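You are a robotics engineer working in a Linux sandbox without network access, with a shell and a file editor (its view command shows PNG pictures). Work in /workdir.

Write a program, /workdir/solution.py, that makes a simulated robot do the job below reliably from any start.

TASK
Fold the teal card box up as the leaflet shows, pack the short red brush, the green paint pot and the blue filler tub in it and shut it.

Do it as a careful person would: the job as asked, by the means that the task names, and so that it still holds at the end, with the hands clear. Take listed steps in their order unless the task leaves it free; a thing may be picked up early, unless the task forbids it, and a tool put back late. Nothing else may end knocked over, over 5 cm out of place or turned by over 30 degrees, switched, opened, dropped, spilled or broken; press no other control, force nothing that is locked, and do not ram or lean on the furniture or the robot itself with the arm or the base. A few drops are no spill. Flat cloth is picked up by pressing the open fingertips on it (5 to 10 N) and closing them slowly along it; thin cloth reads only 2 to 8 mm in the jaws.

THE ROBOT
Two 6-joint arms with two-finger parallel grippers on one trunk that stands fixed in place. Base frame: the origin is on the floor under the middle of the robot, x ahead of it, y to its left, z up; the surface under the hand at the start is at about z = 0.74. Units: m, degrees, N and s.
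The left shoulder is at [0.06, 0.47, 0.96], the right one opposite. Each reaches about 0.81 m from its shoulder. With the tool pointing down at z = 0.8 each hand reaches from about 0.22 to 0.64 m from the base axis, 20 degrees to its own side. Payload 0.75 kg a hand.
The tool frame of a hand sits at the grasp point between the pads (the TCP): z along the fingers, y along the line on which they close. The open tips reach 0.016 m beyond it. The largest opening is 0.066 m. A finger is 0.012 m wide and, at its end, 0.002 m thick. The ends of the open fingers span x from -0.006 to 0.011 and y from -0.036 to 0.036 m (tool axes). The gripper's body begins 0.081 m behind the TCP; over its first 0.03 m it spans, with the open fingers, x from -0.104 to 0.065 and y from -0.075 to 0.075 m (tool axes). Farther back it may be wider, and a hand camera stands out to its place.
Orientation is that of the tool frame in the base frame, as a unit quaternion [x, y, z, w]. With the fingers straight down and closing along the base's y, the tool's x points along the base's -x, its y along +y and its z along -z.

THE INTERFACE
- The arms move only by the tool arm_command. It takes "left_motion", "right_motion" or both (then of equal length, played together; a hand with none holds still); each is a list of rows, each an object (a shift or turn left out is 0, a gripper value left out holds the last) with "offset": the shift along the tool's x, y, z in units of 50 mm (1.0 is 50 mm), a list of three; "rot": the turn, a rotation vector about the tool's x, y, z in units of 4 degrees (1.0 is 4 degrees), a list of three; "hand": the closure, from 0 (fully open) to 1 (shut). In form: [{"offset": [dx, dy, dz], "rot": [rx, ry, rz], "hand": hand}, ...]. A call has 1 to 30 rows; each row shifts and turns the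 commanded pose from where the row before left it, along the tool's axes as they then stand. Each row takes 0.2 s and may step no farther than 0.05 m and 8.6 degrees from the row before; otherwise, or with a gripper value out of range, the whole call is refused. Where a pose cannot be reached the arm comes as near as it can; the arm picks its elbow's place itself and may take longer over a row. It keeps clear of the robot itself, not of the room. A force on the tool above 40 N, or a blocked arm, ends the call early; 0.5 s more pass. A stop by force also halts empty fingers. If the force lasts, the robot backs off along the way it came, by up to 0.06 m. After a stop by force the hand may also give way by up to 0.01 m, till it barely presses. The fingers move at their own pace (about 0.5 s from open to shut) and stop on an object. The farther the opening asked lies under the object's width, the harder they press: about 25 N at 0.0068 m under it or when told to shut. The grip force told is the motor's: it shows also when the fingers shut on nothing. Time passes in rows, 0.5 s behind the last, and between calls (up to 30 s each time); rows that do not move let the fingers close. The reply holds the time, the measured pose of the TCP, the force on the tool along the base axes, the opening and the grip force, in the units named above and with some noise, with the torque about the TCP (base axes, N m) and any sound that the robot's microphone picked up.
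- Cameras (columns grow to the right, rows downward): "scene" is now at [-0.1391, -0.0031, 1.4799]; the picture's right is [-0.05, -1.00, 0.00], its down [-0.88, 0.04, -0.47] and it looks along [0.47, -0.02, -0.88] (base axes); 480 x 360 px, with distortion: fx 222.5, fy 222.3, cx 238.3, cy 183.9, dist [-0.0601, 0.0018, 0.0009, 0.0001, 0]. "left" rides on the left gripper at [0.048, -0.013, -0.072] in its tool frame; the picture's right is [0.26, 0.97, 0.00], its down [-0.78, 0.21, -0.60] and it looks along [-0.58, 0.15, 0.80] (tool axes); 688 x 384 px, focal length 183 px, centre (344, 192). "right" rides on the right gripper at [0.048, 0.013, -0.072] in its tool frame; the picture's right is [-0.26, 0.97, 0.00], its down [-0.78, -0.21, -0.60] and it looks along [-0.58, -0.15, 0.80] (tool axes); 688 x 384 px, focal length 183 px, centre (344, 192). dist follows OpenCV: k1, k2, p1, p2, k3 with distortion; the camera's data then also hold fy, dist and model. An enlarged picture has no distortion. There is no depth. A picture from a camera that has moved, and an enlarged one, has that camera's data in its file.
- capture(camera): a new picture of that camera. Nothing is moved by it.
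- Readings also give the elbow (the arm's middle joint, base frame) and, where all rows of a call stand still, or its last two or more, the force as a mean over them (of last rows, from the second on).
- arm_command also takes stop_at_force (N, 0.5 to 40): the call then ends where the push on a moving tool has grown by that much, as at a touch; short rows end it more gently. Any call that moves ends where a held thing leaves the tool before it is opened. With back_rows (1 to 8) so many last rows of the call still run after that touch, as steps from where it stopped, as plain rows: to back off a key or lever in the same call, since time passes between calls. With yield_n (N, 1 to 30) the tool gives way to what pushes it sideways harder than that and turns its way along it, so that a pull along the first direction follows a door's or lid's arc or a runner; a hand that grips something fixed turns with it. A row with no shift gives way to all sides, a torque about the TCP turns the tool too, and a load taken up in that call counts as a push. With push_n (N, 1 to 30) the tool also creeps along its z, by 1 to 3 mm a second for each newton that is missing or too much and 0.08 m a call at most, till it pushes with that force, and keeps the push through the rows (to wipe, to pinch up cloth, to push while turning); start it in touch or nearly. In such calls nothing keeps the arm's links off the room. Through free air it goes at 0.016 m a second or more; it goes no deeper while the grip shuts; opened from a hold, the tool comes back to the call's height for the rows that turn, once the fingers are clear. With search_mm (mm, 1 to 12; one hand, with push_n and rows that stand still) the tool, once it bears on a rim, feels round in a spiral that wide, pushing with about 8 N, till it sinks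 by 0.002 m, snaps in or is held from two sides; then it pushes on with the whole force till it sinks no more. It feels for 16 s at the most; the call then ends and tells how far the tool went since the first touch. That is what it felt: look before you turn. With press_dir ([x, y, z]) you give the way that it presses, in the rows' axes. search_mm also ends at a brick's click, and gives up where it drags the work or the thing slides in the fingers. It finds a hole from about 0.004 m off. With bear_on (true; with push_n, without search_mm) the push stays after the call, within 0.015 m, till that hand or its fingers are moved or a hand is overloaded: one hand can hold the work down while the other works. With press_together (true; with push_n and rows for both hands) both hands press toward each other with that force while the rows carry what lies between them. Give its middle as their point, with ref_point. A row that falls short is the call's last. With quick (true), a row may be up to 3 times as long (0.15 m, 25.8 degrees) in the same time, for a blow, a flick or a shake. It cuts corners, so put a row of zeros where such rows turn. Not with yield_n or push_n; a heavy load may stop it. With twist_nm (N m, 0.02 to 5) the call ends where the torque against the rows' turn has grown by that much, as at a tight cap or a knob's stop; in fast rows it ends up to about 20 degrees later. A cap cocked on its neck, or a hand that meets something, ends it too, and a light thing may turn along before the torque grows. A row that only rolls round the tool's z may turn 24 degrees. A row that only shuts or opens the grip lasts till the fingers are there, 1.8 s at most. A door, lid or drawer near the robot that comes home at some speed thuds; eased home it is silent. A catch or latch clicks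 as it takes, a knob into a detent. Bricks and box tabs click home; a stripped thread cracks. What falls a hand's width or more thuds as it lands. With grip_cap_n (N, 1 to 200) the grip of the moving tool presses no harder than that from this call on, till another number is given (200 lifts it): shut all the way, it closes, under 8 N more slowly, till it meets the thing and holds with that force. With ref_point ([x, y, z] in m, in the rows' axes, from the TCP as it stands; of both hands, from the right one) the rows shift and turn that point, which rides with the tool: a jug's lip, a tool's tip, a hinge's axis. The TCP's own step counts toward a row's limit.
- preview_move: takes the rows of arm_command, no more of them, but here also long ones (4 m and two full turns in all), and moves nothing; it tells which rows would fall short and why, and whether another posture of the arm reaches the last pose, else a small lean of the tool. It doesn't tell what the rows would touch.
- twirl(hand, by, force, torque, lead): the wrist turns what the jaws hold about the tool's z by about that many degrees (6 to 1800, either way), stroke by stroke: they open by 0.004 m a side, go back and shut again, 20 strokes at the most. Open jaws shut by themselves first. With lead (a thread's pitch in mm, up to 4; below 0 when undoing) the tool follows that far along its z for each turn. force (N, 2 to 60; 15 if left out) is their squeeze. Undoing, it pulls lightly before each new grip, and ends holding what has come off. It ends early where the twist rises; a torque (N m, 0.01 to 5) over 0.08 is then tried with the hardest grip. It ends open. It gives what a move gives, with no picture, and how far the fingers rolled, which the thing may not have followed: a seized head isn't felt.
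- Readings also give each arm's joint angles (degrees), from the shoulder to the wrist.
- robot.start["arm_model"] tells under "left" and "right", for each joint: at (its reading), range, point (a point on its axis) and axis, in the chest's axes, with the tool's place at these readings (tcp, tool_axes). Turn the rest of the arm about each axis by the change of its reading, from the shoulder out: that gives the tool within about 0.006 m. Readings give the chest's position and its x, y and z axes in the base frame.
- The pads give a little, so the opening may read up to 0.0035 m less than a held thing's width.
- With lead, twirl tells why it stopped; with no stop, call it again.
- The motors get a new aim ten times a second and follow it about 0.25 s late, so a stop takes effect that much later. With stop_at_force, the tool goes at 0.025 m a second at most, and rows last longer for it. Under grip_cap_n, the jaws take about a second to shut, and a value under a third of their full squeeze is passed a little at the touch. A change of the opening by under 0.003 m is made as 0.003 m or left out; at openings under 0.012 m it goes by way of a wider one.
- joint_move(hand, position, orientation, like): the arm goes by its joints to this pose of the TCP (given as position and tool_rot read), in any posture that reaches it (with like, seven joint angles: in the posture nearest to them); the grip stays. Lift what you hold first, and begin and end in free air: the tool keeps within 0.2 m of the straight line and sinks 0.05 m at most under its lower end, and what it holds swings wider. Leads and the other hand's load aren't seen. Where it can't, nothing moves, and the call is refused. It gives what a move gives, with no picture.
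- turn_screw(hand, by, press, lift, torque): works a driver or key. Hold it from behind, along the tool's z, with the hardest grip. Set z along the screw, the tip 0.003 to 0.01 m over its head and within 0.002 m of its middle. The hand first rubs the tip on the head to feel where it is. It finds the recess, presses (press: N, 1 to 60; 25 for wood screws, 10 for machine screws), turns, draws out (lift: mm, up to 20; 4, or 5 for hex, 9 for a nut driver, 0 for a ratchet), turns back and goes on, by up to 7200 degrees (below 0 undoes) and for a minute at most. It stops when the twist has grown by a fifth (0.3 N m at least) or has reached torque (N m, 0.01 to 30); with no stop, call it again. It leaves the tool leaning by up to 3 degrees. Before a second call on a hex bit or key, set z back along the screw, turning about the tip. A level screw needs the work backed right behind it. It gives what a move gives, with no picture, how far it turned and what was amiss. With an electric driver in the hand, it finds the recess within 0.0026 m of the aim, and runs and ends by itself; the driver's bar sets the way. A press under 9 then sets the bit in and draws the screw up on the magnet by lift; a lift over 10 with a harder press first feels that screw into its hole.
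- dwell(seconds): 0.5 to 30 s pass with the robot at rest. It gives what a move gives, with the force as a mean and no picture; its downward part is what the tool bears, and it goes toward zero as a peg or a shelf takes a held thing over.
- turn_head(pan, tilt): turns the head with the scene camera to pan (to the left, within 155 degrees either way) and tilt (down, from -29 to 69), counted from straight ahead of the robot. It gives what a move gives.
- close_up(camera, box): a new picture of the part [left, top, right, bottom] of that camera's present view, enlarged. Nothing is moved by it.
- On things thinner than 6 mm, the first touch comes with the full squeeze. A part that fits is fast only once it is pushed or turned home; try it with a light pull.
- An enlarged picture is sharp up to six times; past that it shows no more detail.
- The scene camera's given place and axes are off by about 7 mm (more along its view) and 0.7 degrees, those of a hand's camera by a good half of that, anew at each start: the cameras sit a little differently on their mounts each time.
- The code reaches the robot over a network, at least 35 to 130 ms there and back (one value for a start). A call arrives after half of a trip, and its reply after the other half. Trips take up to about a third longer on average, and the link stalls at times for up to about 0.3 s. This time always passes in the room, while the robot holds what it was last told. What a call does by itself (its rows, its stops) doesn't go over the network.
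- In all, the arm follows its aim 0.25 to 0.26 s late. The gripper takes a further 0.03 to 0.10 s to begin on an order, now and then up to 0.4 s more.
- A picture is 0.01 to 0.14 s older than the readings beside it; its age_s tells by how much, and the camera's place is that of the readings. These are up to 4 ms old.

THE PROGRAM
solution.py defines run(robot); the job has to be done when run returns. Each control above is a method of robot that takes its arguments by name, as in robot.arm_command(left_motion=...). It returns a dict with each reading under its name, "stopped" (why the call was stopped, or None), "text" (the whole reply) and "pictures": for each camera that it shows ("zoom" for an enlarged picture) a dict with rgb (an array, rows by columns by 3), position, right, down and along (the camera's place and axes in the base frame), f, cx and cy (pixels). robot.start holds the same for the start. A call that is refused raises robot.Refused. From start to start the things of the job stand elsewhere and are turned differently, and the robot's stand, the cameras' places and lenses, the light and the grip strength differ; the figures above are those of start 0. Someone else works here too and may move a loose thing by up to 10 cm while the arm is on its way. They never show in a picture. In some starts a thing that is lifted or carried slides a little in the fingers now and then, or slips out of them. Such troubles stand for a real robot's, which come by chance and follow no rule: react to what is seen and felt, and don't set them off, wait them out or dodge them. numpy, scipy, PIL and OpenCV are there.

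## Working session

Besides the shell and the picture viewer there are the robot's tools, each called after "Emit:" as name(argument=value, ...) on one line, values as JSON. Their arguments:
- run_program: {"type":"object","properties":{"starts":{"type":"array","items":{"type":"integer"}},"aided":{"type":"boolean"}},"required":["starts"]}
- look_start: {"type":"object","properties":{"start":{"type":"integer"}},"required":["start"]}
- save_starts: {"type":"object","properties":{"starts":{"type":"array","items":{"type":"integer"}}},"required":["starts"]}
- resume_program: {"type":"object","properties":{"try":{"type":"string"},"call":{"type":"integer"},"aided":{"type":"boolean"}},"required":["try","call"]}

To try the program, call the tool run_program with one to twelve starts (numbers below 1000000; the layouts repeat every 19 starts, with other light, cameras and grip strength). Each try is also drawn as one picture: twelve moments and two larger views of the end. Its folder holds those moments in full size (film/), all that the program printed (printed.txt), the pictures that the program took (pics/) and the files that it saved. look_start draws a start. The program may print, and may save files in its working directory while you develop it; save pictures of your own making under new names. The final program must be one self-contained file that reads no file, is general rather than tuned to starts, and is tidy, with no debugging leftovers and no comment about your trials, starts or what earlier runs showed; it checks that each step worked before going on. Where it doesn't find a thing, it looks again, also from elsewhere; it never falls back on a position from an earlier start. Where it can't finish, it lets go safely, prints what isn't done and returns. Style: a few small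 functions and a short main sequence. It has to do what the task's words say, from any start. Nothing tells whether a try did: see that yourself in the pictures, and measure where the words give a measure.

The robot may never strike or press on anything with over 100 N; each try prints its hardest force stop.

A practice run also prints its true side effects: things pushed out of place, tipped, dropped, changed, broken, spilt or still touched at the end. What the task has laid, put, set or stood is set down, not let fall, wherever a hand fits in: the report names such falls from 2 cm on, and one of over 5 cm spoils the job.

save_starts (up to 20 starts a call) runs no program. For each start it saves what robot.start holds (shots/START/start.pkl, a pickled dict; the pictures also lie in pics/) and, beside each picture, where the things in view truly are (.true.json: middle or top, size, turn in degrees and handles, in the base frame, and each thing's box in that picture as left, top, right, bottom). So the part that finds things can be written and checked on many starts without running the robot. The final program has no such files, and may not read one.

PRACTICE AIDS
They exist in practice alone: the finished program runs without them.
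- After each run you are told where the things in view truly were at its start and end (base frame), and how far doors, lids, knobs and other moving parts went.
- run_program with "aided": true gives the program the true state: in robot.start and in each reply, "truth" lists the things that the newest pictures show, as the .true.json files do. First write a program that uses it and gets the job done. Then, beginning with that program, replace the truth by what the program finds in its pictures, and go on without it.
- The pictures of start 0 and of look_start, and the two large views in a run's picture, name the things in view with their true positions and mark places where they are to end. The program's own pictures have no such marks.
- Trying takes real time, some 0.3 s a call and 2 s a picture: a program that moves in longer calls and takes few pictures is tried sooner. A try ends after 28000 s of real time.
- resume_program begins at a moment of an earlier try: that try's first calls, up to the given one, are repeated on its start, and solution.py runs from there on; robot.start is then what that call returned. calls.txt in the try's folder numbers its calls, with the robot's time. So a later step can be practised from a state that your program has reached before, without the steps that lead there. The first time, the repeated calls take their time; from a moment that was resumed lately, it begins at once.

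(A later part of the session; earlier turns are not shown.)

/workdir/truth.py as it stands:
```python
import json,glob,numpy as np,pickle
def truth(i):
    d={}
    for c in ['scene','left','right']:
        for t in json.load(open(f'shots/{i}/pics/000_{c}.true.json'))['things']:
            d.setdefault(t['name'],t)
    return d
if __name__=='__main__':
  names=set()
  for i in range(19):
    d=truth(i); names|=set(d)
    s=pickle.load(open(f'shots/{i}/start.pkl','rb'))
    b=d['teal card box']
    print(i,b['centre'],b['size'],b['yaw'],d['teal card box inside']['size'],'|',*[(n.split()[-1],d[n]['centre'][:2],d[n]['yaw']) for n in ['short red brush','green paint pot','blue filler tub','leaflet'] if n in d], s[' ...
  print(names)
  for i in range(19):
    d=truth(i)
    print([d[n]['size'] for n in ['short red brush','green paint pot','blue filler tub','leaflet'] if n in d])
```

```bash
cd /workdir && ls runs | tail -25; for s in 81 89; do echo "#### $s"; awk '/== 9 /,/== 10 /' runs/062_start$s/out.txt | cut -c1-200 | head -60; done
```

```text
060_start62
060_start66
060_start75
060_start77
060_start78
061_start64
061_start65
061_start67
061_start68
061_start69
061_start76
061_start79
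061_start80
061_start81
061_start85
062_start62
062_start79
062_start81
062_start82
062_start89
062_start90
062_start91
062_start92
062_start93
062_start94
#### 81
== 9 folding the far wing up t 811.7
[399] . gripped box [366.7   0.4   0.2] [-0.2  0.  -0.3] F=90 | gap 8.6 err [-2.6 -3.8  0.5] F [-0.  2.  1.]
[406] . pinned box [334.3  77.9   0.1] [ 0.  -0.1 -0.7]  | gap 57.4 err [-4.2 -4.   1.2] F [ -3.   8. -13.]
[409] . touch box [334.3  77.9   0.3] [ 0.1 -0.  -0.7] fW=0 | gap 66.0 err [-2.9  1.8  0.8] F [-21.  -4.   4.]
[410] . up 18 [31.5  8.6] box [337.3  78.3   0.3] [ 0.1 -0.  -2.2] fW=12 | gap 65.8 err [-5.3 -0.3 -1.9] F [-20.  -3.   4.]
[411] . more 31 [24.8  9.8] box [342.7  78.8   0.3] [ 0.1 -0.  -4.6] fW=14 | gap 65.6 err [-9.1 -3.9 -6.5] F [-17.  -0.  -3.]
[411] . held 25 [24.8  9.8] box [342.7  78.8   0.3] [ 0.1 -0.  -4.6] fW=14 | gap 65.6 err [-9.1 -3.9 -6.5] F [-17.  -0.  -3.]
[413] . off box [342.9  78.7   0.2] [ 0.1 -0.  -4.7] fW=0 | gap 61.6 err [-0.5 -0.6  0.6] F [-1. -1.  3.]
[415] . touch box [342.9  78.8   0.3] [ 0.1  0.  -4.7] fW=0 | gap 66.0 err [-2.5 -1.   0.7] F [-21.  -3.   1.]
[416] . up 15 [28.8  6.1] box [349.9  81.4   0.2] [ 0.1  0.1 -7.7] fW=8 | gap 65.6 err [-7.8 -3.4 -4.1] F [-21.  -2.   1.]
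STOPPED 417 stopped in row 2 (left hand): the force on the tool passed its limit at 40 N (the readings are from after the stop); the commanded pose is now the measured one
TEXT 417 stopped in row 2 (left hand): the force on the tool passed its limit at 40 N (the readings are from after the stop); the commanded pose is now the measured one
folding the far wing up: a move fell short: stopped in row 2 (left hand): the force on the tool passed its limit at 40 N (the readings are from after the stop); the commanded pose is now the measured 
[422] look err [ 2.7  0.9 -0.2] moved [15.1  6.5 -2.1]
[424] measured fW=0(1) at [357.   87.7] -6.4
[430] . gripped box [357.3  81.7   0.2] [-0.2  0.  -6.9] F=90 | gap 8.6 err [-1.5 -3.1 -0.1] F [-1.  2.  2.]
[437] . pinned box [332.1  79.2   0.1] [ 0.  -0.1 -0.8]  | gap 57.4 err [-3.2 -3.7  1.5] F [-4. 11. -9.]
[440] . touch box [332.7  79.6  -0.1] [-0. -0. -1.] fW=1 | gap 66.0 err [-3.4  0.2  0.8] F [-20.  -3.   2.]
[441] . up 16 [30.2  7.1] box [337.   80.6  -0.1] [ 0.   0.  -2.9] fW=10 | gap 66.0 err [-6.7 -2.4 -3.2] F [-18.  -1.   1.]
[442] . more 32 [25.5  9.7] box [340.3  80.4   0.2] [ 0.  -0.1 -4.5] fW=14 | gap 65.8 err [-8.1 -4.9 -7.3] F [-18.  -1.  -2.]
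[442] . held 24 [25.5  9.7] box [340.3  80.4   0.2] [ 0.  -0.1 -4.5] fW=14 | gap 65.8 err [-8.1 -4.9 -7.3] F [-18.  -1.  -2.]
[444] . off box [341.   80.4   0.2] [ 0.1 -0.  -4.8] fW=0 | gap 62.0 err [ 0.7 -1.3  0.4] F [-0.  0.  0.]
[446] . touch box [342.5  81.3   0.3] [ 0.1  0.  -5.5] fW=0 | gap 66.0 err [-4.  -1.3  1. ] F [-21.  -3.   1.]
[447] . up 161 [-6.1  3.5] box [355.1  87.    0.5] [ 0.1  0.1 -7.4] fW=0 | gap 64.2 err [-41.7  13.5  -5.3] F [-4. -1.  1.]
[447] . held 161 [-6.1  3.5] box [355.1  87.    0.5] [ 0.1  0.1 -7.4] fW=0 | gap 64.2 err [-41.7  13.5  -5.3] F [-4. -1.  1.]
[449] look err [ 2.6  0.8 -0.4] moved [14.5  6.7 -2.6]
[449] . off box [355.2  86.9   0.4] [ 0.1 -0.  -7.4] fW=0 | gap 61.6 err [ 0.3 -0.9  1.6] F [-0.  0. -1.]
[451] . touch box [356.   87.2   0.3] [ 0.1 -0.  -7.8] fW=0 | gap 65.8 err [-3.6 -0.4  1.1] F [-21.  -2.  -4.]
[452] . up 14 [27.   5.5] box [361.4  87.9  -0.1] [ -0.   -0.  -10.6] fW=7 | gap 65.8 err [-9.7 -4.3 -4.4] F [-19.   1.  -6.]
[452] . held 14 [27.   5.5] box [361.4  87.9  -0.1] [ -0.   -0.  -10.6] fW=7 | gap 65.8 err [-9.7 -4.3 -4.4] F [-19.   1.  -6.]
[454] . off box [361.8  87.9   0.2] [  0.1  -0.1 -10.7] fW=1 | gap 61.6 err [ 0.5 -0.8  1.1] F [-0.  0. -1.]
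[456] . touch box [363.   88.    0.3] [  0.1  -0.1 -11.3] fW=1 | gap 66.0 err [-4.7 -0.3  1.1] F [-23.  -3.  -2.]
[457] . up 160 [-6.7  3.9] box [373.4  89.2   0.4] [  0.1   0.1 -14.8] fW=0 | gap 61.6 err [-41.    8.6  -4.9] F [ -5.   4. -15.]
[457] . held 160 [-6.7  3.9] box [373.4  89.2   0.4] [  0.1   0.1 -14.8] fW=0 | gap 61.6 err [-41.    8.6  -4.9] F [ -5.   4. -15.]
[459] . off box [373.4  89.2   0.4] [  0.1   0.  -14.8] fW=0 | gap 61.6 err [ 0.7 -1.1  0.4] F [-0. -0. -2.]
folding the far wing up: the fingertip slips off the edge
[466] measured fW=3(0) at [363.7  84.8] -15.8
[472] . gripped box [364.4  80.7   0.1] [ -0.2  -0.  -16.6] F=90 | gap 8.6 err [-1.1 -1.5  0.2] F [-3.  2.  6.]
[479] . pinned box [330.2  80.3   0. ] [-0.  -0.1 -1.1]  | gap 57.6 err [-3.3 -1.9  1.1] F [-4. 11. -8.]
[482] . touch box [330.2  80.3   0.3] [ 0.1  0.  -1.1] fW=0 | gap 66.0 err [-2.3  1.4  0.8] F [-20.  -3.   2.]
[483] . up 15 [29.1  6.4] box [336.1  82.1   0.3] [ 0.1 -0.  -3.9] fW=8 | gap 65.6 err [-7.6 -2.  -4. ] F [-19.  -2.   4.]
[484] . more 32 [-14.3   5.5] box [347.8  86.6   0.4] [ 0.1 -0.  -3.9] fW=0 | gap 62.0 err [-45.7  16.1 -10.3] F [ 1. -1.  4.]
[484] . held 164 [-14.3   5.5] box [347.8  86.6   0.4] [ 0.1 -0.  -3.9] fW=0 | gap 62.0 err [-45.7  16.1 -10.3] F [ 1. -1.  4.]
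[486] look err [ 2.   0.9 -0.3] moved [17.3  6.7 -2.6]
[486] . off box [347.8  86.6   0.4] [ 0.1 -0.  -3.9] fW=0 | gap 62.0 err [0.7 0.1 0.1] F [-2. -1.  1.]
[488] . touch box [348.6  87.1   0.3] [ 0.1 -0.  -4.4] fW=0 | gap 66.0 err [-3.8 -0.7  1.1] F [-22.  -3.   2.]
[489] . up 13 [30.   5.6] box [351.2  87.4   0.3] [ 0.1 -0.  -5.9] fW=7 | gap 66.0 err [-6.8 -3.2 -4.4] F [-17.   2.  -5.]
[490] . more 32 [-17.4   5.2] box [357.8  87.9   0.4] [ 0.1 -0.  -7.5] fW=0 | gap 62.0 err [-48.7  16.6 -10.6] F [-0. -0.  5.]
[490] . held 168 [-17.4   5.2] box [357.8  87.9   0.4] [ 0.1 -0.  -7.5] fW=0 | gap 62.0 err [-48.7  16.6 -10.6] F [-0. -0.  5.]
[492] . off box [358.1  87.9   0.2] [ 0.  -0.1 -7.5] fW=0 | gap 62.0 err [ 0.2 -1.2 -0.5] F [-3. -3.  4.]
[494] . touch box [358.6  88.    0.3] [ 0.1 -0.1 -7.9] fW=0 | gap 66.0 err [-3.7 -1.3  1.1] F [-21.  -1.  -4.]
[495] . up 13 [27.2  4.9] box [363.8  88.5   0. ] [  0.    0.  -10.6] fW=6 | gap 65.6 err [-9.4 -5.1 -5.1] F [-20.   0.  -4.]
[495] . held 13 [27.2  4.9] box [363.8  88.5   0. ] [  0.    0.  -10.6] fW=6 | gap 65.6 err [-9.4 -5.1 -5.1] F [-20.   0.  -4.]
[497] . off box [364.   88.7   0.3] [  0.1  -0.  -10.7] fW=1 | gap 62.0 err [ 0.9 -1.9  0.9] F [ 2.  3. -4.]
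[499] . touch box [364.8  88.6  -0.2] [ -0.   -0.  -11.1] fW=1 | gap 66.0 err [-3.9 -0.6  0.9] F [-23.  -2.  -2.]
[500] . up 12 [23.3  3.5] box [373.6  90.6   0.3] [  0.1  -0.  -15.2] fW=4 | gap 66.0 err [-13.5  -4.6  -6.2] F [-20.  -0.  -3.]
[500] . held 12 [23.3  3.5] box [373.6  90.6   0.3] [  0.1  -0.  -15.2] fW=4 | gap 66.0 err [-13.5  -4.6  -6.2] F [-20.  -0.  -3.]
[502] . off box [373.6  90.6   0.3] [  0.1  -0.  -15.3] fW=1 | gap 62.2 err [ 0.5 -1.2  0.7] F [-0.  0.  1.]
folding the far wing up: the fingertip slips off the edge
[509] measured fW=0(1) at [367.5  88.9] -15.5
#### 89
== 9 folding the far wing up t 616.0
[319] . gripped box [361.    6.5   0.3] [-0.1  0.1  0.2] F=90 | gap 8.3 err [-2.8 -1.6 -1.3] F [-2.  4.  8.]
[326] . pinned box [328.2  87.4   0.1] [ 0.1 -0.1  0.7]  | gap 58.6 err [-5.  -3.9  1.8] F [ -2.   7. -11.]
[329] . touch box [328.5  87.4   0. ] [-0.  -0.1  0.5] fW=0 | gap 64.3 err [-1.7  1.9  1.4] F [-21.  -4.   1.]
[330] . up 16 [29.7  7. ] box [332.7  88.7  -0.1] [-0.   0.  -1.7] fW=9 | gap 64.3 err [-6.3 -1.1 -3.5] F [-20.  -3.   2.]
[331] . more 32 [23.8  9. ] box [337.3  90.    0.1] [ 0.  -0.1 -3.9] fW=12 | gap 64.3 err [-9.  -3.7 -8. ] F [-16.   0.  -4.]
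[331] . held 24 [23.8  9. ] box [337.3  90.    0.1] [ 0.  -0.1 -3.9] fW=12 | gap 64.3 err [-9.  -3.7 -8. ] F [-16.   0.  -4.]
[333] . off box [337.6  90.    0.1] [ 0.  -0.  -3.9] fW=0 | gap 61.8 err [ 0.4 -0.3 -0.1] F [-1. -1.  0.]
[335] . touch box [338.6  90.5   0. ] [ 0.  -0.  -4.4] fW=0 | gap 64.6 err [-3.3  0.2  1.2] F [-21.  -3.  -0.]
[336] . up 14 [27.3  5.2] box [344.7  92.7   0.1] [ 0.   0.1 -7.3] fW=6 | gap 64.0 err [-8.6 -2.3 -5.1] F [-20.  -2.   2.]
[337] . more 32 [-10.9   4.2] box [351.1  95.6   0. ] [ 0.  -0.1 -7.2] fW=0 | gap 61.8 err [-42.2  12.5 -11.6] F [-4. -0. -1.]
[337] . held 166 [-10.9   4.2] box [351.1  95.6   0. ] [ 0.  -0.1 -7.2] fW=0 | gap 61.8 err [-42.2  12.5 -11.6] F [-4. -0. -1.]
[339] . off box [351.1  95.6   0.1] [ 0.  -0.1 -7.2] fW=0 | gap 61.8 err [-1.1 -1.3 -0. ] F [ 1.  1. -1.]
[341] . touch box [351.4  95.6   0.1] [ 0.  -0.1 -7.4] fW=0 | gap 64.6 err [-2.7  1.2  1.6] F [-21.  -2.  -5.]
[342] . up 13 [27.1  4.9] box [357.   96.2   0.3] [  0.1   0.1 -10.3] fW=6 | gap 64.3 err [-8.9 -3.3 -5.1] F [-18.   2.  -7.]
[342] . held 13 [27.1  4.9] box [357.   96.2   0.3] [  0.1   0.1 -10.3] fW=6 | gap 64.3 err [-8.9 -3.3 -5.1] F [-18.   2.  -7.]
[344] . off box [357.8  96.2   0.2] [  0.1  -0.  -10.7] fW=1 | gap 61.8 err [-1.1 -0.3  0.6] F [-0. -1.  5.]
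[346] . touch box [359.   96.1   0.2] [  0.1   0.  -11.5] fW=1 | gap 64.6 err [-4.7  0.1  1.7] F [-23.  -3.  -3.]
STOPPED 347 stopped in row 7 (left hand): the force on the tool passed its limit at 40 N (the readings are from after the stop); the commanded pose is now the measured one
TEXT 347 stopped in row 7 (left hand): the force on the tool passed its limit at 40 N (the readings are from after the stop); the commanded pose is now the measured one
folding the far wing up: a move fell short: stopped in row 7 (left hand): the force on the tool passed its limit at 40 N (the readings are from after the stop); the commanded pose is now the measured 
[354] measured fW=0(2) at [373.2  93.9] -18.1
[360] . gripped box [369.4  95.4   0.1] [ -0.    0.  -17.8] F=90 | gap 8.3 err [-1.  -2.1 -0.2] F [-2.  1.  5.]
[367] . pinned box [327.8  84.8   0.1] [ 0.  -0.1 -0.2]  | gap 58.6 err [-5.  -3.5  1.6] F [ -1.   3. -14.]
[370] . touch box [328.5  85.    0.1] [ 0.  -0.1 -0.5] fW=1 | gap 64.3 err [-2.4  1.3  1.2] F [-20.  -3.  -0.]
[371] . up 16 [26.7  6.3] box [335.5  87.9   0.1] [ 0.   0.1 -3.8] fW=8 | gap 64.0 err [-9.1 -2.2 -3.9] F [-16.   0.  -3.]
[371] . held 16 [26.7  6.3] box [335.5  87.9   0.1] [ 0.   0.1 -3.8] fW=8 | gap 64.0 err [-9.1 -2.2 -3.9] F [-16.   0.  -3.]
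[373] . off box [336.7  88.5   0.1] [ 0.  -0.1 -4.3] fW=0 | gap 61.8 err [-1.4 -0.5  0.3] F [-2. -2.  6.]
[375] . touch box [338.1  89.2   0.2] [ 0. -0. -5.] fW=0 | gap 64.3 err [-3.6  0.1  1.5] F [-21.  -3.  -0.]
[376] . up 157 [-6.5  4.3] box [349.2  93.8   0.4] [ 0.   0.  -8.6] fW=0 | gap 61.8 err [-40.9  15.3  -4.7] F [-1.  3. -5.]
[376] . held 157 [-6.5  4.3] box [349.2  93.8   0.4] [ 0.   0.  -8.6] fW=0 | gap 61.8 err [-40.9  15.3  -4.7] F [-1.  3. -5.]
[378] . off box [349.2  93.8   0.4] [ 0.   0.  -8.6] fW=0 | gap 61.8 err [-0.1 -0.6  0.8] F [ 2.  2. -2.]
[380] . touch box [350.8  93.5   0.1] [ 0.  -0.1 -9.6] fW=0 | gap 64.6 err [-4.8 -0.5  1.4] F [-22.  -3.  -2.]
[381] . up 124 [-1.2  4.1] box [359.6  95.5   0.4] [  0.1   0.1 -12.4] fW=0 | gap 62.1 err [-35.8   7.9  -5. ] F [-7.  2. -7.]
[381] . held 124 [-1.2  4.1] box [359.6  95.5   0.4] [  0.1   0.1 -12.4] fW=0 | gap 62.1 err [-35.8   7.9  -5. ] F [-7.  2. -7.]
[383] . off box [359.6  95.5   0.4] [  0.1   0.1 -12.4] fW=0 | gap 61.8 err [0.8 0.3 0.7] F [ 0.  1. -1.]
[385] . touch box [360.9  95.9   0.1] [  0.   -0.1 -13.3] fW=0 | gap 64.3 err [-5.  -0.3  1.6] F [-20.   1. -10.]
[386] . up 34 [9.1 4.4] box [374.1  96.8   0.4] [  0.1   0.1 -20.9] fW=0 | gap 62.4 err [-25.8   4.   -4.9] F [-12.   3. -13.]
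[386] . held 34 [9.1 4.4] box [374.1  96.8   0.4] [  0.1   0.1 -20.9] fW=0 | gap 62.4 err [-25.8   4.   -4.9] F [-12.   3. -13.]
[388] . off box [374.1  96.8   0.4] [  0.1   0.1 -20.9] fW=0 | gap 61.8 err [ 0.7 -1.4  2.3] F [ 1.  4. -3.]
folding the far wing up: the fingertip slips off the edge
[393] look err [0.2 0.4 0.1] moved [-11.1 -10.2  -2.1]
[395] measured fW=0(0) at [365.7  84.2] -23.2
[401] . gripped box [362.1  85.7   0. ] [ -0.2  -0.1 -22.8] F=90 | gap 8.3 err [-0.3 -1.9 -0.7] F [-2.  1.  4.]
[408] . pinned box [325.9  85.9   0.1] [ 0.  -0.1 -0. ]  | gap 58.2 err [-3.7 -4.1  1.6] F [-4. 12. -9.]
[411] . touch box [326.3  86.2   0.2] [-0.  -0.1 -0.3] fW=0 | gap 64.0 err [-1.8  1.6  1.3] F [-18.  -1.  -5.]
[412] . up 15 [26.6  5.7] box [333.7  89.3  -0.3] [-0.1  0.  -3.7] fW=6 | gap 64.0 err [-9.2 -1.8 -4.4] F [-15.   2.  -6.]
[412] . held 15 [26.6  5.7] box [333.7  89.3  -0.3] [-0.1  0.  -3.7] fW=6 | gap 64.0 err [-9.2 -1.8 -4.4] F [-15.   2.  -6.]
[414] . off box [333.9  89.3   0.1] [ 0.  -0.1 -3.8] fW=1 | gap 61.8 err [-0.2 -2.  -0.2] F [-0.  0.  0.]
[416] . touch box [334.9  89.5   0.2] [ 0.  -0.  -4.4] fW=1 | gap 64.6 err [-3.3  0.5  1.4] F [-20.  -2.  -2.]
[417] . up 154 [-5.2  4.1] box [347.4  94.1   0.4] [-0.   0.  -7.7] fW=0 | gap 61.8 err [-39.7  14.7  -5.1] F [-4.  0.  0.]
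[417] . held 154 [-5.2  4.1] box [347.4  94.1   0.4] [-0.   0.  -7.7] fW=0 | gap 61.8 err [-39.7  14.7  -5.1] F [-4.  0.  0.]
[419] . off box [347.4  94.1   0.4] [-0.   0.  -7.7] fW=0 | gap 61.8 err [ 0.5 -1.   0. ] F [0. 1. 0.]
[421] . touch box [348.5  94.4   0.2] [ 0.1 -0.  -8.4] fW=0 | gap 64.3 err [-4.3  0.2  1.5] F [-20.  -1.  -5.]
STOPPED 422 stopped in row 7 (left hand): the force on the tool passed its limit at 40 N (the readings are from after the stop); the commanded pose is now the measured one
TEXT 422 stopped in row 7 (left hand): the force on the tool passed its limit at 40 N (the readings are from after the stop); the commanded pose is now the measured one
folding the far wing up: a move fell short: stopped in row 7 (left hand): the force on the tool passed its limit at 40 N (the readings are from after the stop); the commanded pose is now the measured 
[429] measured fW=3(0) at [360.5  93.7] -11.9
Traceback (most recent call last):
  File "solution.py", line 1549, in run
```

```bash
cd /workdir && cat dry.py; cat t15.py; cat tv.py
```

```text
#!/usr/bin/env python3
"""dry.py start [-v]: kinematic run of solution.py with clearance checks per call"""
import sys,pickle,numpy as np
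from scipy.spatial import cKDTree
from scipy.spatial.transform import Rotation
import solution as S
from truth import truth
def cube(x,y,s,d=8):
    g=[np.linspace(a,b,max(2,int((b-a)/d)+1)) for a,b in (x,y,s)]; P=np.stack(np.meshgrid(*g,indexing='ij'),-1)
    m=np.ones(P.shape[:3],bool); m[1:-1,1:-1,1:-1]=0; return P[m]*[1,1,-1]
def body(side): return np.vstack([cube((-25,25),(-75,75),(97,125)),cube((15,63),(-25-13*side,25-13*side),(72,115)),cube((-107,0),(-25,25),(122,170)),cube((-30,30),(-35,35),(125,240))])
BODY={1:body(1),-1:body(-1)}
def fingers(gap):
    P=[]
    for s in np.arange(0,97,4.):
        w=min(5+.3*s,25); t=min(2+.38*s,30)
        for x in np.linspace(-w,w,5):
            for y in (0,t): P+=[(x,gap/2+y,-s),(x,-gap/2-y,-s)]
    return np.array(P)
def box_cloud(box):
    out={}
    for n,(_,_,_,o) in S.PANELS.items():
        o=np.array(o,np.float32); g=np.stack(np.meshgrid(np.arange(o[:,0].min(),o[:,0].max(),5),np.arange(o[:,1].min(),o[:,1].max(),5)),-1).reshape(-1,2)
        g=np.array([p for p in g if S.cv2.pointPolygonTest(o,(float(p[0]),float(p[1])),False)>=0]+[a+(b-a)*t for a,b in zip(o,np.roll(o,1,0)) for t in np.linspace(0,1,20)])
        out[n]=np.c_[g,np.full(len(g),1.4)]
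    return out
CLOUD=box_cloud(None)
class Fake:
    Refused=RuntimeError
    def __init__(s,n):
        s.start=pickle.load(open(f'shots/{n}/start.pkl','rb')); s.start['truth']=list(truth(n).values()); s.steps=[]; s.t=0; s.arms={}; s.gap={'left':66,'right':66}; s.n=0
    def reply(s):
        r={'stopped':None,'time_s':s.t,'text':'','heard':'click'}
        for n,a in s.arms.items():
            T=a.chain(a.aimed)[0]@S.inv(S.TIP)
            r.update({n+'_position':T[:3,3]/1000,n+'_tool_rot':Rotation.from_matrix(T[:3,:3]).as_quat(),n+'_joint angles':np.insert(a.aimed,2,0),n+'_finger_gap':max(s.gap[n],HELD[n])/1000,n+'_contact_force':[0,0,0],n+'_grip_force':0})
        return r
    def arm_command(s,**k):
        s.t+=0.7+0.2*max(len(v) for a,v in k.items() if a.endswith('motion'))
        if s.steps:
            W={}
            def low(k,v,info=''):
                if k not in W or v<W[k][0]: W[k]=(v,info)
            box=DEV[0].box; cl={n:S.apply(box.panel(n),P) for n,P in CLOUD.items()}; names=np.concatenate([[n]*len(P) for n,P in cl.items()]); tree=cKDTree(np.vstack(list(cl.values())))
            for a,T,gap,q in s.steps[::-1][::1 if len(s.steps)<8 else 3][::-1]:
                if gap is not None: s.gap[a.name]=gap
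                B=S.apply(T,BODY[a.side]); F=S.apply(T,fingers(s.gap[a.name])); o=s.arms['left' if a.name=='right' else 'right']; O=S.apply(o.goal,np.vstack([BODY[o.side],fingers(s.gap[o.name])])); A=np.vstack([B,F])
                low('hands',cKDTree(O).query(A)[0].min()); low('platform',np.maximum(A[:,0]-175,A[:,2]-833).min()); low('table',B[:,2].min()-740)
                dd,ii=tree.query(B); low('body-box',dd.min(),names[ii[dd.argmin()]])
                for t in DEV[0].things:
                    if t.T is not None and t is not DEV[0].carried: low('thing',np.maximum(np.linalg.norm(A[:,None,:2]-t.spine(t.T),axis=-1).min(1)-t.width/2,A[:,2]-t.T[2,3]-t.height).min(),t.name)
                dd,ii=STAND.query(A); low('leaflet',dd.min(),str(STAND.data[ii[dd.argmin()]].round()))
                low('reach',600-np.linalg.norm(T[:3,3]-216*T[:3,2]-[60,470*a.side,960])); low('J5',min(q[4],126-q[4])); low('J46',175-max(abs(q[3]),abs(q[5]))); low('maxx',600-A[A[:,2]<900,0].max(initial=0))
            lim=dict(hands=11,platform=18,table=15,reach=8,J5=13,J46=8,maxx=-999,thing=5,leaflet=14); lim['body-box']=8
            bad={k:v for k,v in W.items() if v[0]<lim[k] or '-v' in sys.argv}
            import inspect
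            if bad: S.print('  !!',a.name,'/'.join(f'{f.function}:{f.lineno}' for f in inspect.stack()[3:8] if f.function not in('follow','against','ensure','work','act','<module>')),' '.join(f'{k}={v[0]:.0f}{v[1]}' for k,v in bad.items()),'q',q.round())
        for a,T,gap,q in s.steps:
            if gap is not None: s.gap[a.name]=gap
        s.steps=[]; return s.reply()
    def joint_move(s,**k): s.t+=2; return s.reply()
    def turn_head(s,**k): return s.reply()
    def dwell(s,seconds): s.t+=seconds; return s.reply()
    def capture(s,camera): return {'pictures':{camera:s.start['pictures'][camera]}}
    def close_up(s,camera,box): return {'pictures':{'zoom':s.start['pictures'][camera]}}
DEV=[]; N=int(sys.argv[1]); fake=Fake(N); S.RESUME=None; S.STOP=99; TR=truth(N); HELD={'left':0,'right':0}
def stand(x,y,yaw):
    P=[(-85+150*t,v,265*t) for t in np.linspace(0,1,50) for v in np.linspace(-210,210,70)]+[(-85+a*162+b*107,v,195*b) for a in np.linspace(0,1,25) for b in np.linspace(0,1-a,25) for v in(-120,120)]+[(u,v,2) for u in np.linspace(-96,96,20) for v in np.linspace(-210,210,60)]
    return S.apply(S.on_table(x,y,yaw+90),P)
LF=pickle.load(open('stands.pkl','rb')).get(N%19,{}).get(False,(700,50,-90))
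STAND=cKDTree(np.vstack([stand(*LF),stand(*{17:(582,-330),5:(580,-530),9:(578,-530),4:(626,-360)}.get(N%19,(LF[0]-20,-450)),90)]))
old=S.Arm.command_for
def cf(a,step):
    r=old(a,step); fake.steps.append((a,step.T,step.gap,a.aimed)); return r
S.Arm.command_for=cf
D=S.Dev
def bearings(d):
    fake.arms={'left':d.L,'right':d.R}; d.clear_hands(); d.box.T=S.true_box(TR).T; pic=S.Picture(fake.start['pictures']['scene']); fit=S.locate_camera(pic,pic.T,d.box,(8,5,3,2,2))
    if fit: pic.T=fit[0]
    d.near,d.left=S.table_edges(pic); S.print('edges',d.near,d.left)
    for t in d.things: q=TR[S.ITEM[t.name]]; t.T=S.on_table(*np.array(q['centre'][:2])*1000,q['yaw'])
D.get_bearings=bearings
for n in 'look rep snap mark find'.split(): setattr(D,n,lambda *a,**k:None)
D.inspect=lambda d,*n:d.box.angle[n[0]]; S.measure=lambda *a:None; S.Thing.find=lambda *a:None; S.Arm.picture=S.Arm.find_mount=lambda a:None; D.measured=lambda *a:None; S.Arm.calibrate=lambda a,b:a.views.append(0); D.recentre=lambda d:None
_c,_g,_a=D.carry,D.grip_wall,D.astride
def carry(d,thing,T,nod,to):
    S.print('   carry',thing.name,T[:2,3],S.heading(T[:3,0]),'nod',nod,'->',to[:2,3]); HELD['left']=thing.width-1; d.carried=thing; _c(d,thing,T,nod,to); d.carried=None; thing.T=to; HELD['left']=0
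def grip(d,arm,*a): HELD[arm.name]=3; h=_g(d,arm,*a); HELD[arm.name]=0; return h
def astride(d,arm,wall,lid,*a):
    d.box.angle.update({'back wall':max(wall,41),'lid':lid}); return _a(d,arm,wall,lid,*a)
D.carry,D.grip_wall,D.astride,D.carried=carry,grip,astride,None
d=D(fake); DEV.append(d); fake.arms={'left':d.L,'right':d.R}
try: S.work(d)
except Exception:
    import traceback; S.print(traceback.format_exc()[-700:])
O=[l for l in S.OUT if not l.startswith(('left e','right e','hand sees','span'))]; O=[l for l,m in zip(O,O[1:]+['==']) if not(l.strip().startswith('==') and not m.startswith('  !!'))]
print('#####',N); print(''.join(l for l in dict.fromkeys(O) if '-c' in sys.argv or not l.startswith(('   carry','edges')))[:2500],'time',round(fake.t))
exec(open('tv.py').read())
from truth import truth
def colours(pic,box):
    pts,rgb=plan(pic,(400,0),330,0,6); p=pic.pixel(pts); ok=pic.inside(p)&(apply(inv(pic.T),pts)[...,2]>30)&(pts[...,0]>310)&(pts[...,0]<500)
    c=rgb[ok]
    if len(c)<100: return None
    wood=np.median(c[c[:,0]>np.percentile(c[:,0],80)],0)
    t=tint(c); card=np.median(c[(t>0.22)&(c[:,1]>70)],0) if ((t>0.22)&(c[:,1]>70)).sum()>30 else np.full(3,np.nan)
    return wood,card
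if __name__=='__main__':
    R={}
    for s in range(59):
        st=pickle.load(open(f'shots/{s}/start.pkl','rb'))
        for c,d in st['pictures'].items():
            r=colours(Picture(d),None)
            if r: R.setdefault(c,[]).append([r[0][1],r[0][0]/r[0][1],r[0][2]/r[0][1],tint(r[0]),r[1][1],r[1][0]/r[1][1],r[1][2]/r[1][1],tint(r[1])])
    np.set_printoptions(precision=2)
    for c,r in R.items(): print(c,len(r)); print(np.nanpercentile(r,[0,5,50,95,100],axis=0))
    for run in '062_start90','062_start79':
      for n,f,cam,tag,data,T in shots(run):
        if n<45 and (f=='capture' or cam=='scene'):
            r=colours(Picture(data),None)
            if r: print(n,cam,r[0].round(),r[0][[0,2]]/r[0][1],r[1].round(),r[1][[0,2]]/r[1][1])
import sys,pickle,glob,json,cv2,time,numpy as np,importlib.machinery
exec(''.join(open(f).read() for f in sorted(glob.glob('/workdir/src/*.py'))).replace('def print(*a)','def print_(*a)'))
v=importlib.machinery.SourceFileLoader('v','v').load_module()
def shots(run):
    st,log=pickle.load(open(v.find(run)+'/log.pkl','rb')); truth={t['name']:t for t in st.get('truth',[])}; T={}
    for n,f,k,d in log:
        fresh=[t['name'] for t in d.get('truth',[])]; truth.update({t['name']:t for t in d.get('truth',[])}); T[n]=(dict(truth),fresh)
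    for (n,f,k,d),fn in v.pictures(v.find(run)):
        data=dict(list(d['pictures'].values())[0]); data['rgb']=cv2.imread(fn)[...,::-1]
        yield n,f,k['camera'],d.get('tag',''),data,T[n]
def draw(pic,box,data,name='pics/m.png',s=2):
    im=cv2.resize(np.ascontiguousarray(data['rgb'][...,::-1]),None,fx=s,fy=s,interpolation=cv2.INTER_CUBIC); e=box.edges(pic.T[:3,3]); ok,f,n=teal_ends(pic,pic.T,e,2)
    for p,o in zip(pic.pixel(e[0]),ok): cv2.circle(im,tuple(((p+.5)*s).astype(int).tolist()),1,(0,0,255) if o else (0,255,255),-1)
    if name: cv2.imwrite(name,im)
    return im
```

```bash
cd /workdir && diff old/src_061/f_ops.py src/f_ops.py; diff old/src_061/d_arm.py src/d_arm.py | cut -c1-170; for d in runs/061_* runs/062_*; do echo -n "$d: "; awk '/== [0-9]+ fold/{printf " |%s:", $2} /\. held/{match($0,/(fS|nS|fW|nW|FL)=-?[0-9]+/); printf " %s", substr($0,RSTART+3,RLENGTH-3)} /^STOPPED/{printf " S"}' $d/out.txt; echo; done
```

```text
68c68
<         holder, above = Holder(arm, T, force), raised(T, 15)
---
>         holder, above = Holder(arm, T, min(force, max(23 - 2 * arm.overloads, 17))), raised(T, 15)
95c95,96
<             nearer = on_table(to[0, 3] + max(0, -3 * (yaw + 8)), to[1, 3], yaw)
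---
>             askew = max(0, -yaw - 8)
>             nearer = on_table(max(to[0, 3] + askew, 322 + 3 * askew), to[1, 3], yaw)
98c99,101
<         holders.append(self.pin(self.L, 0, *((109, 25, 15) if holders else (10, 33, 14)), 50, -heading(self.box.T[:3, 0])))
---
>         u = np.clip(470 - apply(self.box.T, 109 * Y)[0], -45, 0)
>         spot = (u, 109, 25, 15) if holders else (0, 10, 33, 14)
>         holders.append(self.pin(self.L, *spot, 50, -heading(self.box.T[:3, 0])))
130c133
<         for push in 16, 18, 20, 22:
---
>         for push in 17.5, 19, 20.5, 22:
137,139c140,145
<             top = 20 + caught() * np.clip(23 - np.degrees((fork.tip_of(arm)[1] - 0.7) / length), 0, 12)
<             if caught():
<                 holder.against(arm, [lifting(*key) for key in keyed((20,), (4, top), (13, top))])
---
>             top = 20
>             for wanted, most in (23, 12), (20, 6):
>                 if caught():
>                     start, top = top, top + np.clip(wanted - np.degrees((fork.tip_of(arm)[1] - 0.7) / length), 0, most)
>                     holder.against(arm, [lifting(*key) for key in keyed((start,), (4, top), (3, top))])
>                     self.rep(f'more {top:.0f} {fork.tip_of(arm)}', arm, fork.name)  #dev
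198c204
<     def slip_under(self, grip, arm, fork, length, tipping):
---
>     def slip_under(self, grip, arm, fork, length, depth, tipping):
200c206
<         level, steps = self.box.T, [fork.at(x, 3, 40, 62) for x in np.linspace(length + 14, length - 8, 6)]
---
>         level, steps = self.box.T, [fork.at(x, 3, 40, 62) for x in np.linspace(length + 14, length - depth, 6)]
208c214
<     def stand_up(self, holder, arm, fork, length, hold, top, rest):
---
>     def stand_up(self, holder, arm, fork, length, overlap, hold, top, rest):
212,213c218,219
<             (700 / length, 40, 1, 0.5 * lift, 12), (rows, 25, 40, 0.7 * lift, lift, 12),
<             (rows, 50, 40, 0, 0.7 * lift, 12), (rows + 3, top, 25, 0, lift, 24))])
---
>             (700 / length, 40, 1, 0.5 * lift, overlap), (rows, 25, 40, 0.7 * lift, lift, overlap),
>             (rows, 50, 40, 0, 0.7 * lift, overlap), (rows + 3, top, 25, 0, lift, 24))])
216c222
<         holder.against(arm, [fork.on_edge(length, angle, 25, 62, 0, along, overlap) for angle, along, overlap in
---
>         holder.against(arm, [fork.on_edge(length, angle, 25, 62, 0, *more) for angle, *more in
26c26
<         self.error, self.lead, self.views, self.clicks = np.zeros(12), np.zeros(6), [], 0
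---
>         self.error, self.lead, self.views, self.clicks, self.overloads = np.zeros(12), np.zeros(6), [], 0, 0
84c84
<         self.command, self.adrift = self.chain(self.q - 0.85 * self.slack(self.q)[0])[0], True
---
>         self.command, self.drift = self.chain(self.q - 0.85 * self.slack(self.q)[0])[0], np.inf
122c122
<         self.command = command
---
>         self.command, self.drift = command, self.drift + count
158c158
<         self.aimed, self.command, self.adrift = q, tcp @ TIP, False
---
>         self.aimed, self.command, self.drift = q, tcp @ TIP, 0
241c241
<                 arm.aimed = arm.q
---
>                 arm.aimed, arm.overloads = arm.q, arm.overloads + (f'{arm.name} hand): the force' in stop)
runs/061_start64:  |3: 24 |4: 1 22 S 77 76 79 79 |5: S |8: |9: 28 |10: 3 26 |11: 75
runs/061_start65:  |3: 22 |4: 2 25 |5: S S |8: |9: 27 |10: 24 |11: 36
runs/061_start67:  |3: 26 |4: 22 |5: S S |8: |9: 0 18 |10: 22 |11: 28
runs/061_start68:  |3: 27 |4: 20 |5: S S |8: |9: 23 |10: 25 |11: 34
runs/061_start69:  |3: 24 |4: 23 |5: S S |8: |9: 30 |10: 22 |11: 32
runs/061_start76:  |3: 26 |4: 19 S 32 |5: S S |8: |9: 23 |10: 19 |11: 27
runs/061_start79: 
runs/061_start80:  |3: 24 |4: 23 |5: |8: |9: 24 |10: 25 |11: 29
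runs/061_start81:  |3: 19 |4: 0 0 16 |5: |8: |9: 15 15 17 |10: 21 |11: 21
runs/061_start85:  |3: S S 28 |4: 2 28 |5: S S |8: |9: 1 18 |10: 4 32 |11: 37
runs/062_start62:  |3: 23 |4: 28 |5: S |8: |9: 21 |10: 28 |11: 30
runs/062_start79:  |3: 24 88 88 88 88 S
runs/062_start81:  |3: 22 |4: 24 |5: |8: |9: 14 S 14 0 7 0 0 0 6 4
runs/062_start82:  |3: 27 |4: 24 |5: |8: |9: 23 |10: 6 35 |11: 37 S
runs/062_start89:  |3: 17 |4: 22 S 80 77 78 77 |5: S S |8: |9: 12 0 6 S 8 0 0 0 6 0 S
runs/062_start90: 
runs/062_start91:  |3: 28 |4: 20 |5: S |8: |9: 24 |10: 24 |11: 33
runs/062_start92:  |3: 25 |4: 21 |5: |8: |9: 5 31 |10: 27 |11: 83 81 78 77
runs/062_start93:  |3: 22 |4: 3 27 |5: |8: |9: 19 |10: 1 24 |11: 32
runs/062_start94:  |3: 25 |4: 22 |5: |8: |9: 22 |10: 22 |11: 36
```

```bash
cd /workdir && for x in "061_start64 4 5" "062_start89 4 5" "062_start92 11 12" "062_start79 3 4"; do set -- $x; echo "#### $1"; awk "/== $2 /,/== $3 /" runs/$1/out.txt | grep -v -e TEXT -e '\. touch' -e '\. off' -e '\. up' | cut -c1-170 | head -32; done; grep -h STOPPED runs/06[12]*/out.txt | cut -d' ' -f7-14 | sort | uniq -c
```

```text
#### 061_start64
== 4 folding the near side up t 216.9
[128] . pinned box [325.9 -77.6   0.1] [ 0.1  0.1 -4.3]  | gap 49.9 err [-1.7 -4.5  2.1] F [  1.  -0. -10.]
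[130] . hauled box [386.7 -75.2   0.2] [-0.   0.  -6.3]  | gap 50.7 err [ 0.  -1.9  2.8] F [  3.  -4. -12.]
[136] . pinned box [387. -76.   0.] [ 0.1 -0.  -6.4]  | gap 57.7 err [ 0.  -4.5  3.1] F [ -1.   2. -16.]
[141] . held 123 [-14.2  24.6] box [389.  -76.1   0.1] [-0.  -0.1 -5.2] nS=1 | gap 61.6 err [ 54.  -19.1   5.7] F [-1.  0.  1.]
[147] . held 25 [38.5 16.5] box [392.7 -75.3  -0. ] [ 0.  -0.1 -3. ] nS=22 | gap 64.7 err [ 3.  -3.2 -3.2] F [ 21.  11. -24.]
[151] . under box [392.8 -75.2  -0. ] [ 0.  -0.1 -2.9] nS=7 | gap 60.5 err [-2.1 -1.2  0.4] F [11.  4. -9.]
STOPPED 152 stopped in row 10 (left hand): the force on the tool passed its limit at 40 N (the readings are from after the stop); the commanded pose is now the measured o
folding the near side up: a move fell short: stopped in row 10 (left hand): the force on the tool passed its limit at 40 N (the readings are from after the stop); the com
[157] measured nS=9(12) nF=0(0) nB=5(0) at [402.7 -71.7] -1.2
[162] . pinned box [398.5 -74.8  -0. ] [ 0.  -0.1 -1.7]  | gap 58.1 err [-1.  -4.1  3.2] F [ -1.   2. -17.]
[167] . held 75 [ 8.2 25.7] box [399.  -74.8  -0. ] [ 0.  -0.1 -1.4] nS=77 | gap 62.8 err [34.3 -7.9 11.5] F [ 6.  1. -7.]
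[172] . held 68 [ 6.1 11.1] box [398.6 -74.8  -0. ] [-0.  -0.1 -1.4] nS=76 | gap 63.2 err [ 37.3 -15.6  -1.6] F [ 4. -1.  4.]
[177] . held 74 [ 5.1 12.2] box [398.6 -75.    0. ] [ 0.  -0.  -1.2] nS=79 | gap 63.2 err [ 38.2 -16.3  -0.4] F [ 5. -2.  3.]
[182] . held 74 [ 4.5 10.5] box [398.2 -75.7   0.2] [-0.1 -0.  -0.2] nS=79 | gap 63.6 err [ 39.  -18.7  -2.1] F [ 7. -0.  1.]
folding the near side up: the fingertip slips off the edge
[187] measured nS=41(43) nF=1(0) nB=3(0) at [403.2 -72.6] 0.5
[192] . pinned box [398.8 -75.2   0.1] [ 0.1 -0.1  0.1]  | gap 49.9 err [-2.   1.2  0.6] F [-1. -1. -9.]
[195] . pinned box [398.9 -75.4  -0.2] [-0.   0.   0.1]  | gap 49.9 err [-1.7 -1.7  2.4] F [ -0.   1. -14.]
[197] . hauled box [393.7 -70.3  -0. ] [-0.   0.  -3.5]  | gap 49.5 err [-0.7  1.6  2.3] F [  6.  -8. -19.]
[203] . pinned box [394.6 -71.4   0. ] [ 0.1 -0.1 -3.6]  | gap 57.7 err [-0.5 -2.8  3.1] F [ -4.   6. -15.]
[206] . under box [394.3 -71.4  -0. ] [ 0.1 -0.1 -3.7] nS=49 | gap 59.3 err [17.3 -8.4  2.7] F [ 6.  5. -5.]
[208] . top 138/143 box [394.  -70.7  -0. ] [ 0.1 -0.1 -3.7] nS=140 | gap 25.0 err [-1.6 -1.6  0.5] F [ 8.  5. -5.]
[209] . top 141 box [394.1 -70.7  -0.1] [ 0.1 -0.1 -3.6] nS=143 | gap 24.6 err [-1.6 -1.4  1.8] F [  7.   4. -10.]
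[210] . top 142 box [394.1 -70.6  -0. ] [ 0.2  0.  -3.7] nS=145 | gap 24.2 err [-2.  -1.3  2.4] F [  8.   6. -14.]
[216] measured nS=87(87) nF=-12(-14) nB=-14(-14) at [398.2 -68.5] -3.0
== 5 folding the front ears in t 410.8
#### 062_start89
== 4 folding the near side up t 219.2
[136] . pinned box [313.5 -69.2   0.1] [ 0.1  0.1 -8. ]  | gap 49.6 err [-1.7 -3.8  1.8] F [ -0.   1. -13.]
[138] . hauled box [379.6 -72.2   0. ] [ 0.1  0.1 -9.9]  | gap 50.6 err [-1.4  0.7  1.1] F [  1.  -2. -10.]
[140] . hauled box [393.6 -65.7   0. ] [  0.1   0.1 -10.3]  | gap 49.6 err [3.9 8.6 1.5] F [-5.  2. -4.]
[142] . hauled box [385.3 -73.5   0. ] [ 0.1  0.1 -9. ]  | gap 49.3 err [-3.5  0.4  1.4] F [-4.  5. -5.]
[148] . pinned box [385.5 -74.2   0. ] [ 0.1  0.1 -9. ]  | gap 57.6 err [-3.  -4.7  1.2] F [ -2.   3. -16.]
[153] . more 31 [36.6 16. ] box [389.3 -73.7  -0. ] [ 0.1 -0.  -6.5] nS=20 | gap 65.0 err [ 4.3 -5.7 -5.1] F [15.  3. -9.]
[154] . more 31 [35.9 16.5] box [389.8 -73.5  -0. ] [ 0.1  0.  -6.4] nS=22 | gap 65.0 err [ 4.8 -5.8 -5. ] F [ 16.   5. -13.]
[154] . held 27 [35.9 16.5] box [389.8 -73.5  -0. ] [ 0.1  0.  -6.4] nS=22 | gap 65.0 err [ 4.8 -5.8 -5. ] F [ 16.   5. -13.]
[158] . under box [389.9 -73.5  -0. ] [ 0.1  0.  -6.3] nS=6 | gap 60.5 err [-0.2 -2.7 -0. ] F [ 11.   6. -10.]
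STOPPED 159 stopped in row 10 (left hand): the force on the tool passed its limit at 40 N (the readings are from after the stop); the commanded pose is now the measured o
folding the near side up: a move fell short: stopped in row 10 (left hand): the force on the tool passed its limit at 40 N (the readings are from after the stop); the com
[164] measured nS=8(11) nF=0(0) nB=5(0) at [398.3 -75.8] -5.8
[169] . pinned box [395.6 -73.5  -0.1] [ 0.1 -0.  -5.2]  | gap 57.6 err [-3.1 -4.8  1.2] F [ -2.   4. -13.]
[174] . more 23 [ 5.9 23.9] box [396.  -73.3   0. ] [ 0.   0.  -4.9] nS=80 | gap 63.4 err [36.7 -8.7  9.3] F [ 5. -2. -3.]
[174] . held 79 [ 5.9 23.9] box [396.  -73.3   0. ] [ 0.   0.  -4.9] nS=80 | gap 63.4 err [36.7 -8.7  9.3] F [ 5. -2. -3.]
[179] . held 78 [3.4 9.5] box [395.9 -73.3  -0. ] [ 0.  -0.1 -4.8] nS=77 | gap 63.4 err [ 40.1 -17.4  -3.3] F [ 4. -3.  7.]
[184] . held 81 [2.9 9.3] box [396.  -73.4   0. ] [ 0.  -0.  -4.6] nS=78 | gap 63.7 err [ 40.7 -16.9  -3.4] F [ 6. -2.  6.]
[189] . held 81 [2.4 6.5] box [396. -74.   0.] [-0. -0. -4.] nS=77 | gap 63.7 err [ 41.1 -20.2  -6.3] F [ 6. -3.  9.]
folding the near side up: the fingertip slips off the edge
[196] measured nS=40(42) nF=1(0) nB=4(0) at [399.6 -77. ] -4.7
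[201] . pinned box [396.7 -74.4  -0. ] [ 0.1  0.  -4. ]  | gap 57.6 err [-2.9 -3.3  1.3] F [ -0.   1. -16.]
[204] . under box [396.7 -74.6  -0.1] [ 0.1 -0.  -4.1] nS=48 | gap 59.5 err [18.  -7.4  0.7] F [ 3.  0. -1.]
[206] . top 139/143 box [396.8 -74.4   0. ] [ 0.1 -0.  -4. ] nS=140 | gap 24.6 err [-0.6 -2.4  0.9] F [ 4.  1. -6.]
[207] . top 140 box [396.9 -74.4  -0. ] [ 0.2 -0.  -4. ] nS=142 | gap 24.3 err [-1.  -1.5  2. ] F [  6.   5. -15.]
[208] . top 142 box [396.9 -74.3  -0.1] [ 0.2 -0.1 -4. ] nS=143 | gap 24.3 err [-1.3 -1.5  2.7] F [  5.   3. -13.]
[214] measured nS=87(87) nF=-13(-13) nB=-13(-13) at [399.4 -77.4] -4.6
== 5 folding the front ears in t 382.5
#### 062_start92
== 11 folding the flap up t 714.3
[354] . gripped box [366.3  96.5  -0.1] [-0.1 -0.   2.9] F=90 | gap 8.6 err [-1.3  0.  -0.1] F [-1.  1.  5.]
[361] . pinned box [375.9  94.9   0. ] [ 0. -0. -0.]  | gap 57.8 err [-0.4 -1.8  1.7] F [ -3.   5. -17.]
[366] . more 29 [ 5.2 24.2] box [375.9  94.5   0.1] [ 0.1  0.  -0.1] FL=83 | gap 62.9 err [-7.  27.7  9.6] F [ 0.  7. -8.]
[366] . held 81 [ 5.2 24.2] box [375.9  94.5   0.1] [ 0.1  0.  -0.1] FL=83 | gap 62.9 err [-7.  27.7  9.6] F [ 0.  7. -8.]
[371] . held 73 [ 4.8 10.9] box [376.3  93.5   0.1] [ 0.1  0.  -0.3] FL=81 | gap 63.7 err [-13.8  30.7   1.2] F [-1.  4.  5.]
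[376] . held 79 [ 3.6 11.1] box [376.8  93.2   0. ] [ 0.   0.1 -0.7] FL=78 | gap 64.0 err [-14.2  32.    1.4] F [-0.  6.  3.]
[381] . held 81 [ 3.  10.5] box [377.4  92.8   0. ] [ 0.   0.1 -1.1] FL=77 | gap 64.5 err [-14.   32.7   1.1] F [-3.  3.  4.]
folding the flap up: the fingertip slips off the edge
[388] measured FL=38(43) at [384.   97.8] -0.7
[393] . pinned box [377.3  94.    0. ] [ 0.  -0.  -1.2]  | gap 57.8 err [-1.4 -2.4  1.7] F [ -1.   2. -19.]
[396] . under box [377.3  93.9   0.1] [ 0.  -0.  -1.2] FL=54 | gap 59.4 err [-4.5 15.2  3.7] F [ 1.  3. -3.]
[398] . top 142/140 box [377.3  93.9   0. ] [ 0.1 -0.  -1.2] FL=144 | gap 24.3 err [-2.5  1.4 -1.6] F [-1.  2. -0.]
[399] . top 141 box [377.3  93.9   0.1] [ 0.1 -0.1 -1.2] FL=142 | gap 24.3 err [-3.1  2.9 -1.7] F [ 1.  3. -5.]
[405] measured FL=80(82) at [384.   96.7] -0.8
== 12 raising the back wall t 827.0
#### 062_start79
== 3 folding the far side up t 150.3
[98] . pinned box [393.8 -78.5   0. ] [ 0.  -0.1 -8.6]  | gap 49.9 err [-1.3 -3.7  1.8] F [ -1.   3. -12.]
[100] . hauled box [383.4 -72.2   0.2] [ 0.1  0.  -6.9]  | gap 49.9 err [-1.5  0.4  2.1] F [-3.  3. -2.]
[106] . pinned box [383.9 -73.5   0.2] [ 0.  -0.  -6.9]  | gap 58.1 err [ 0.7 -4.3  1.6] F [ -4.   6. -15.]
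[111] . more 29 [38.9 18.6] box [382.3 -73.2   0.1] [ 0.1 -0.  -7.8] fS=24 | gap 64.9 err [-2.6 -0.8 -1.3] F [-19.  -2.  -7.]
[112] . more 29 [38.4 19. ] box [382.1 -73.1   0. ] [ 0.1  0.  -7.9] fS=24 | gap 64.7 err [-3.  -0.8 -0.8] F [-18.  -1. -10.]
[112] . held 28 [38.4 19. ] box [382.1 -73.1   0. ] [ 0.1  0.  -7.9] fS=24 | gap 64.7 err [-3.  -0.8 -0.8] F [-18.  -1. -10.]
[116] . under box [382.  -73.2   0. ] [ 0.1  0.1 -7.9] fS=9 | gap 60.7 err [0.5 1.  1.2] F [-12.  -3.  -2.]
[118] . top 135/143 box [381.8 -73.1  -0. ] [ 0.2  0.  -8.1] fS=138 | gap 24.1 err [-0.   0.8  2.7] F [-5. -1. -5.]
[119] . top 137 box [381.7 -73.1  -0.2] [ 0.2 -0.  -8.1] fS=140 | gap 23.7 err [3.  1.3 5.2] F [-3.  1. -8.]
[120] . top 140 box [381.7 -73.1  -0.2] [ 0.2  0.  -8.1] fS=143 | gap 23.4 err [3.5 1.4 6.9] F [-4. -0. -9.]
[121] . top 142 box [381.8 -73.1  -0.1] [ 0.2 -0.  -8.1] fS=145 | gap 23.1 err [3.9 1.2 7.6] F [ -3.   0. -10.]
[129] measured fS=-6(88) fF=12(-17) fB=11(-17) at [384.7 -69.4] -7.9
[134] . pinned box [382.3 -73.6   0.1] [ 0.1  0.  -8. ]  | gap 58.1 err [ 0.8 -3.4  1.6] F [ -4.   6. -14.]
[138] . held 22 [5.8 0.9] box [386.4 -72.9   0.1] [ 0.1  0.1 -7.7] fS=88 | gap 63.4 err [-37.5  21.  -11.1] F [-9. -5.  2.]
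[143] . held 27 [4.1 0.5] box [390.5 -70.8   0.1] [ 0.   0.  -7.9] fS=88 | gap 63.6 err [-39.3  21.5 -11.3] F [-10.  -4.   1.]
[148] . held 22 [5.4 0.7] box [396.6 -68.3   0. ] [ 0.1 -0.  -8.5] fS=88 | gap 63.6 err [-38.   19.1 -11.1] F [-14.  -7.   4.]
[153] . held 194 [0.1 0.7] box [396.6 -68.5   0. ] [ 0.1 -0.  -9. ] fS=88 | gap 64.0 err [-43.4  22.8 -10.9] F [-14.  -8.   4.]
folding the far side up: the fingertip slips off the edge
[160] measured fS=-4(83) fF=14(-16) fB=13(-17) at [393.8 -67.8] -8.6
[165] . pinned box [390.4 -71.4   0. ] [ 0.1 -0.  -8.8]  | gap 58.0 err [ 0.1 -3.   1.4] F [ -1.   2. -17.]
STOPPED 168 stopped in row 17 (left hand): the force on the tool passed its limit at 40 N (the readings are from after the stop); the commanded pose is now the measured o
folding the far side up: a move fell short: stopped in row 17 (left hand): the force on the tool passed its limit at 40 N (the readings are from after the stop); the comm
[173] measured fS=-4(83) fF=14(-16) fB=13(-16) at [399.3 -67.8] -8.4
Traceback (most recent call last):
  File "solution.py", line 1549, in run
    try: work(d); print('ALL DONE',d.state())
         ~~~~^^^
  File "solution.py", line 1433, in work
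    job.fold('far side')
    ~~~~~~~~^^^^^^^^^^^^
  File "solution.py", line 1348, in fold
      9 (left hand): the force on the tool passed
```

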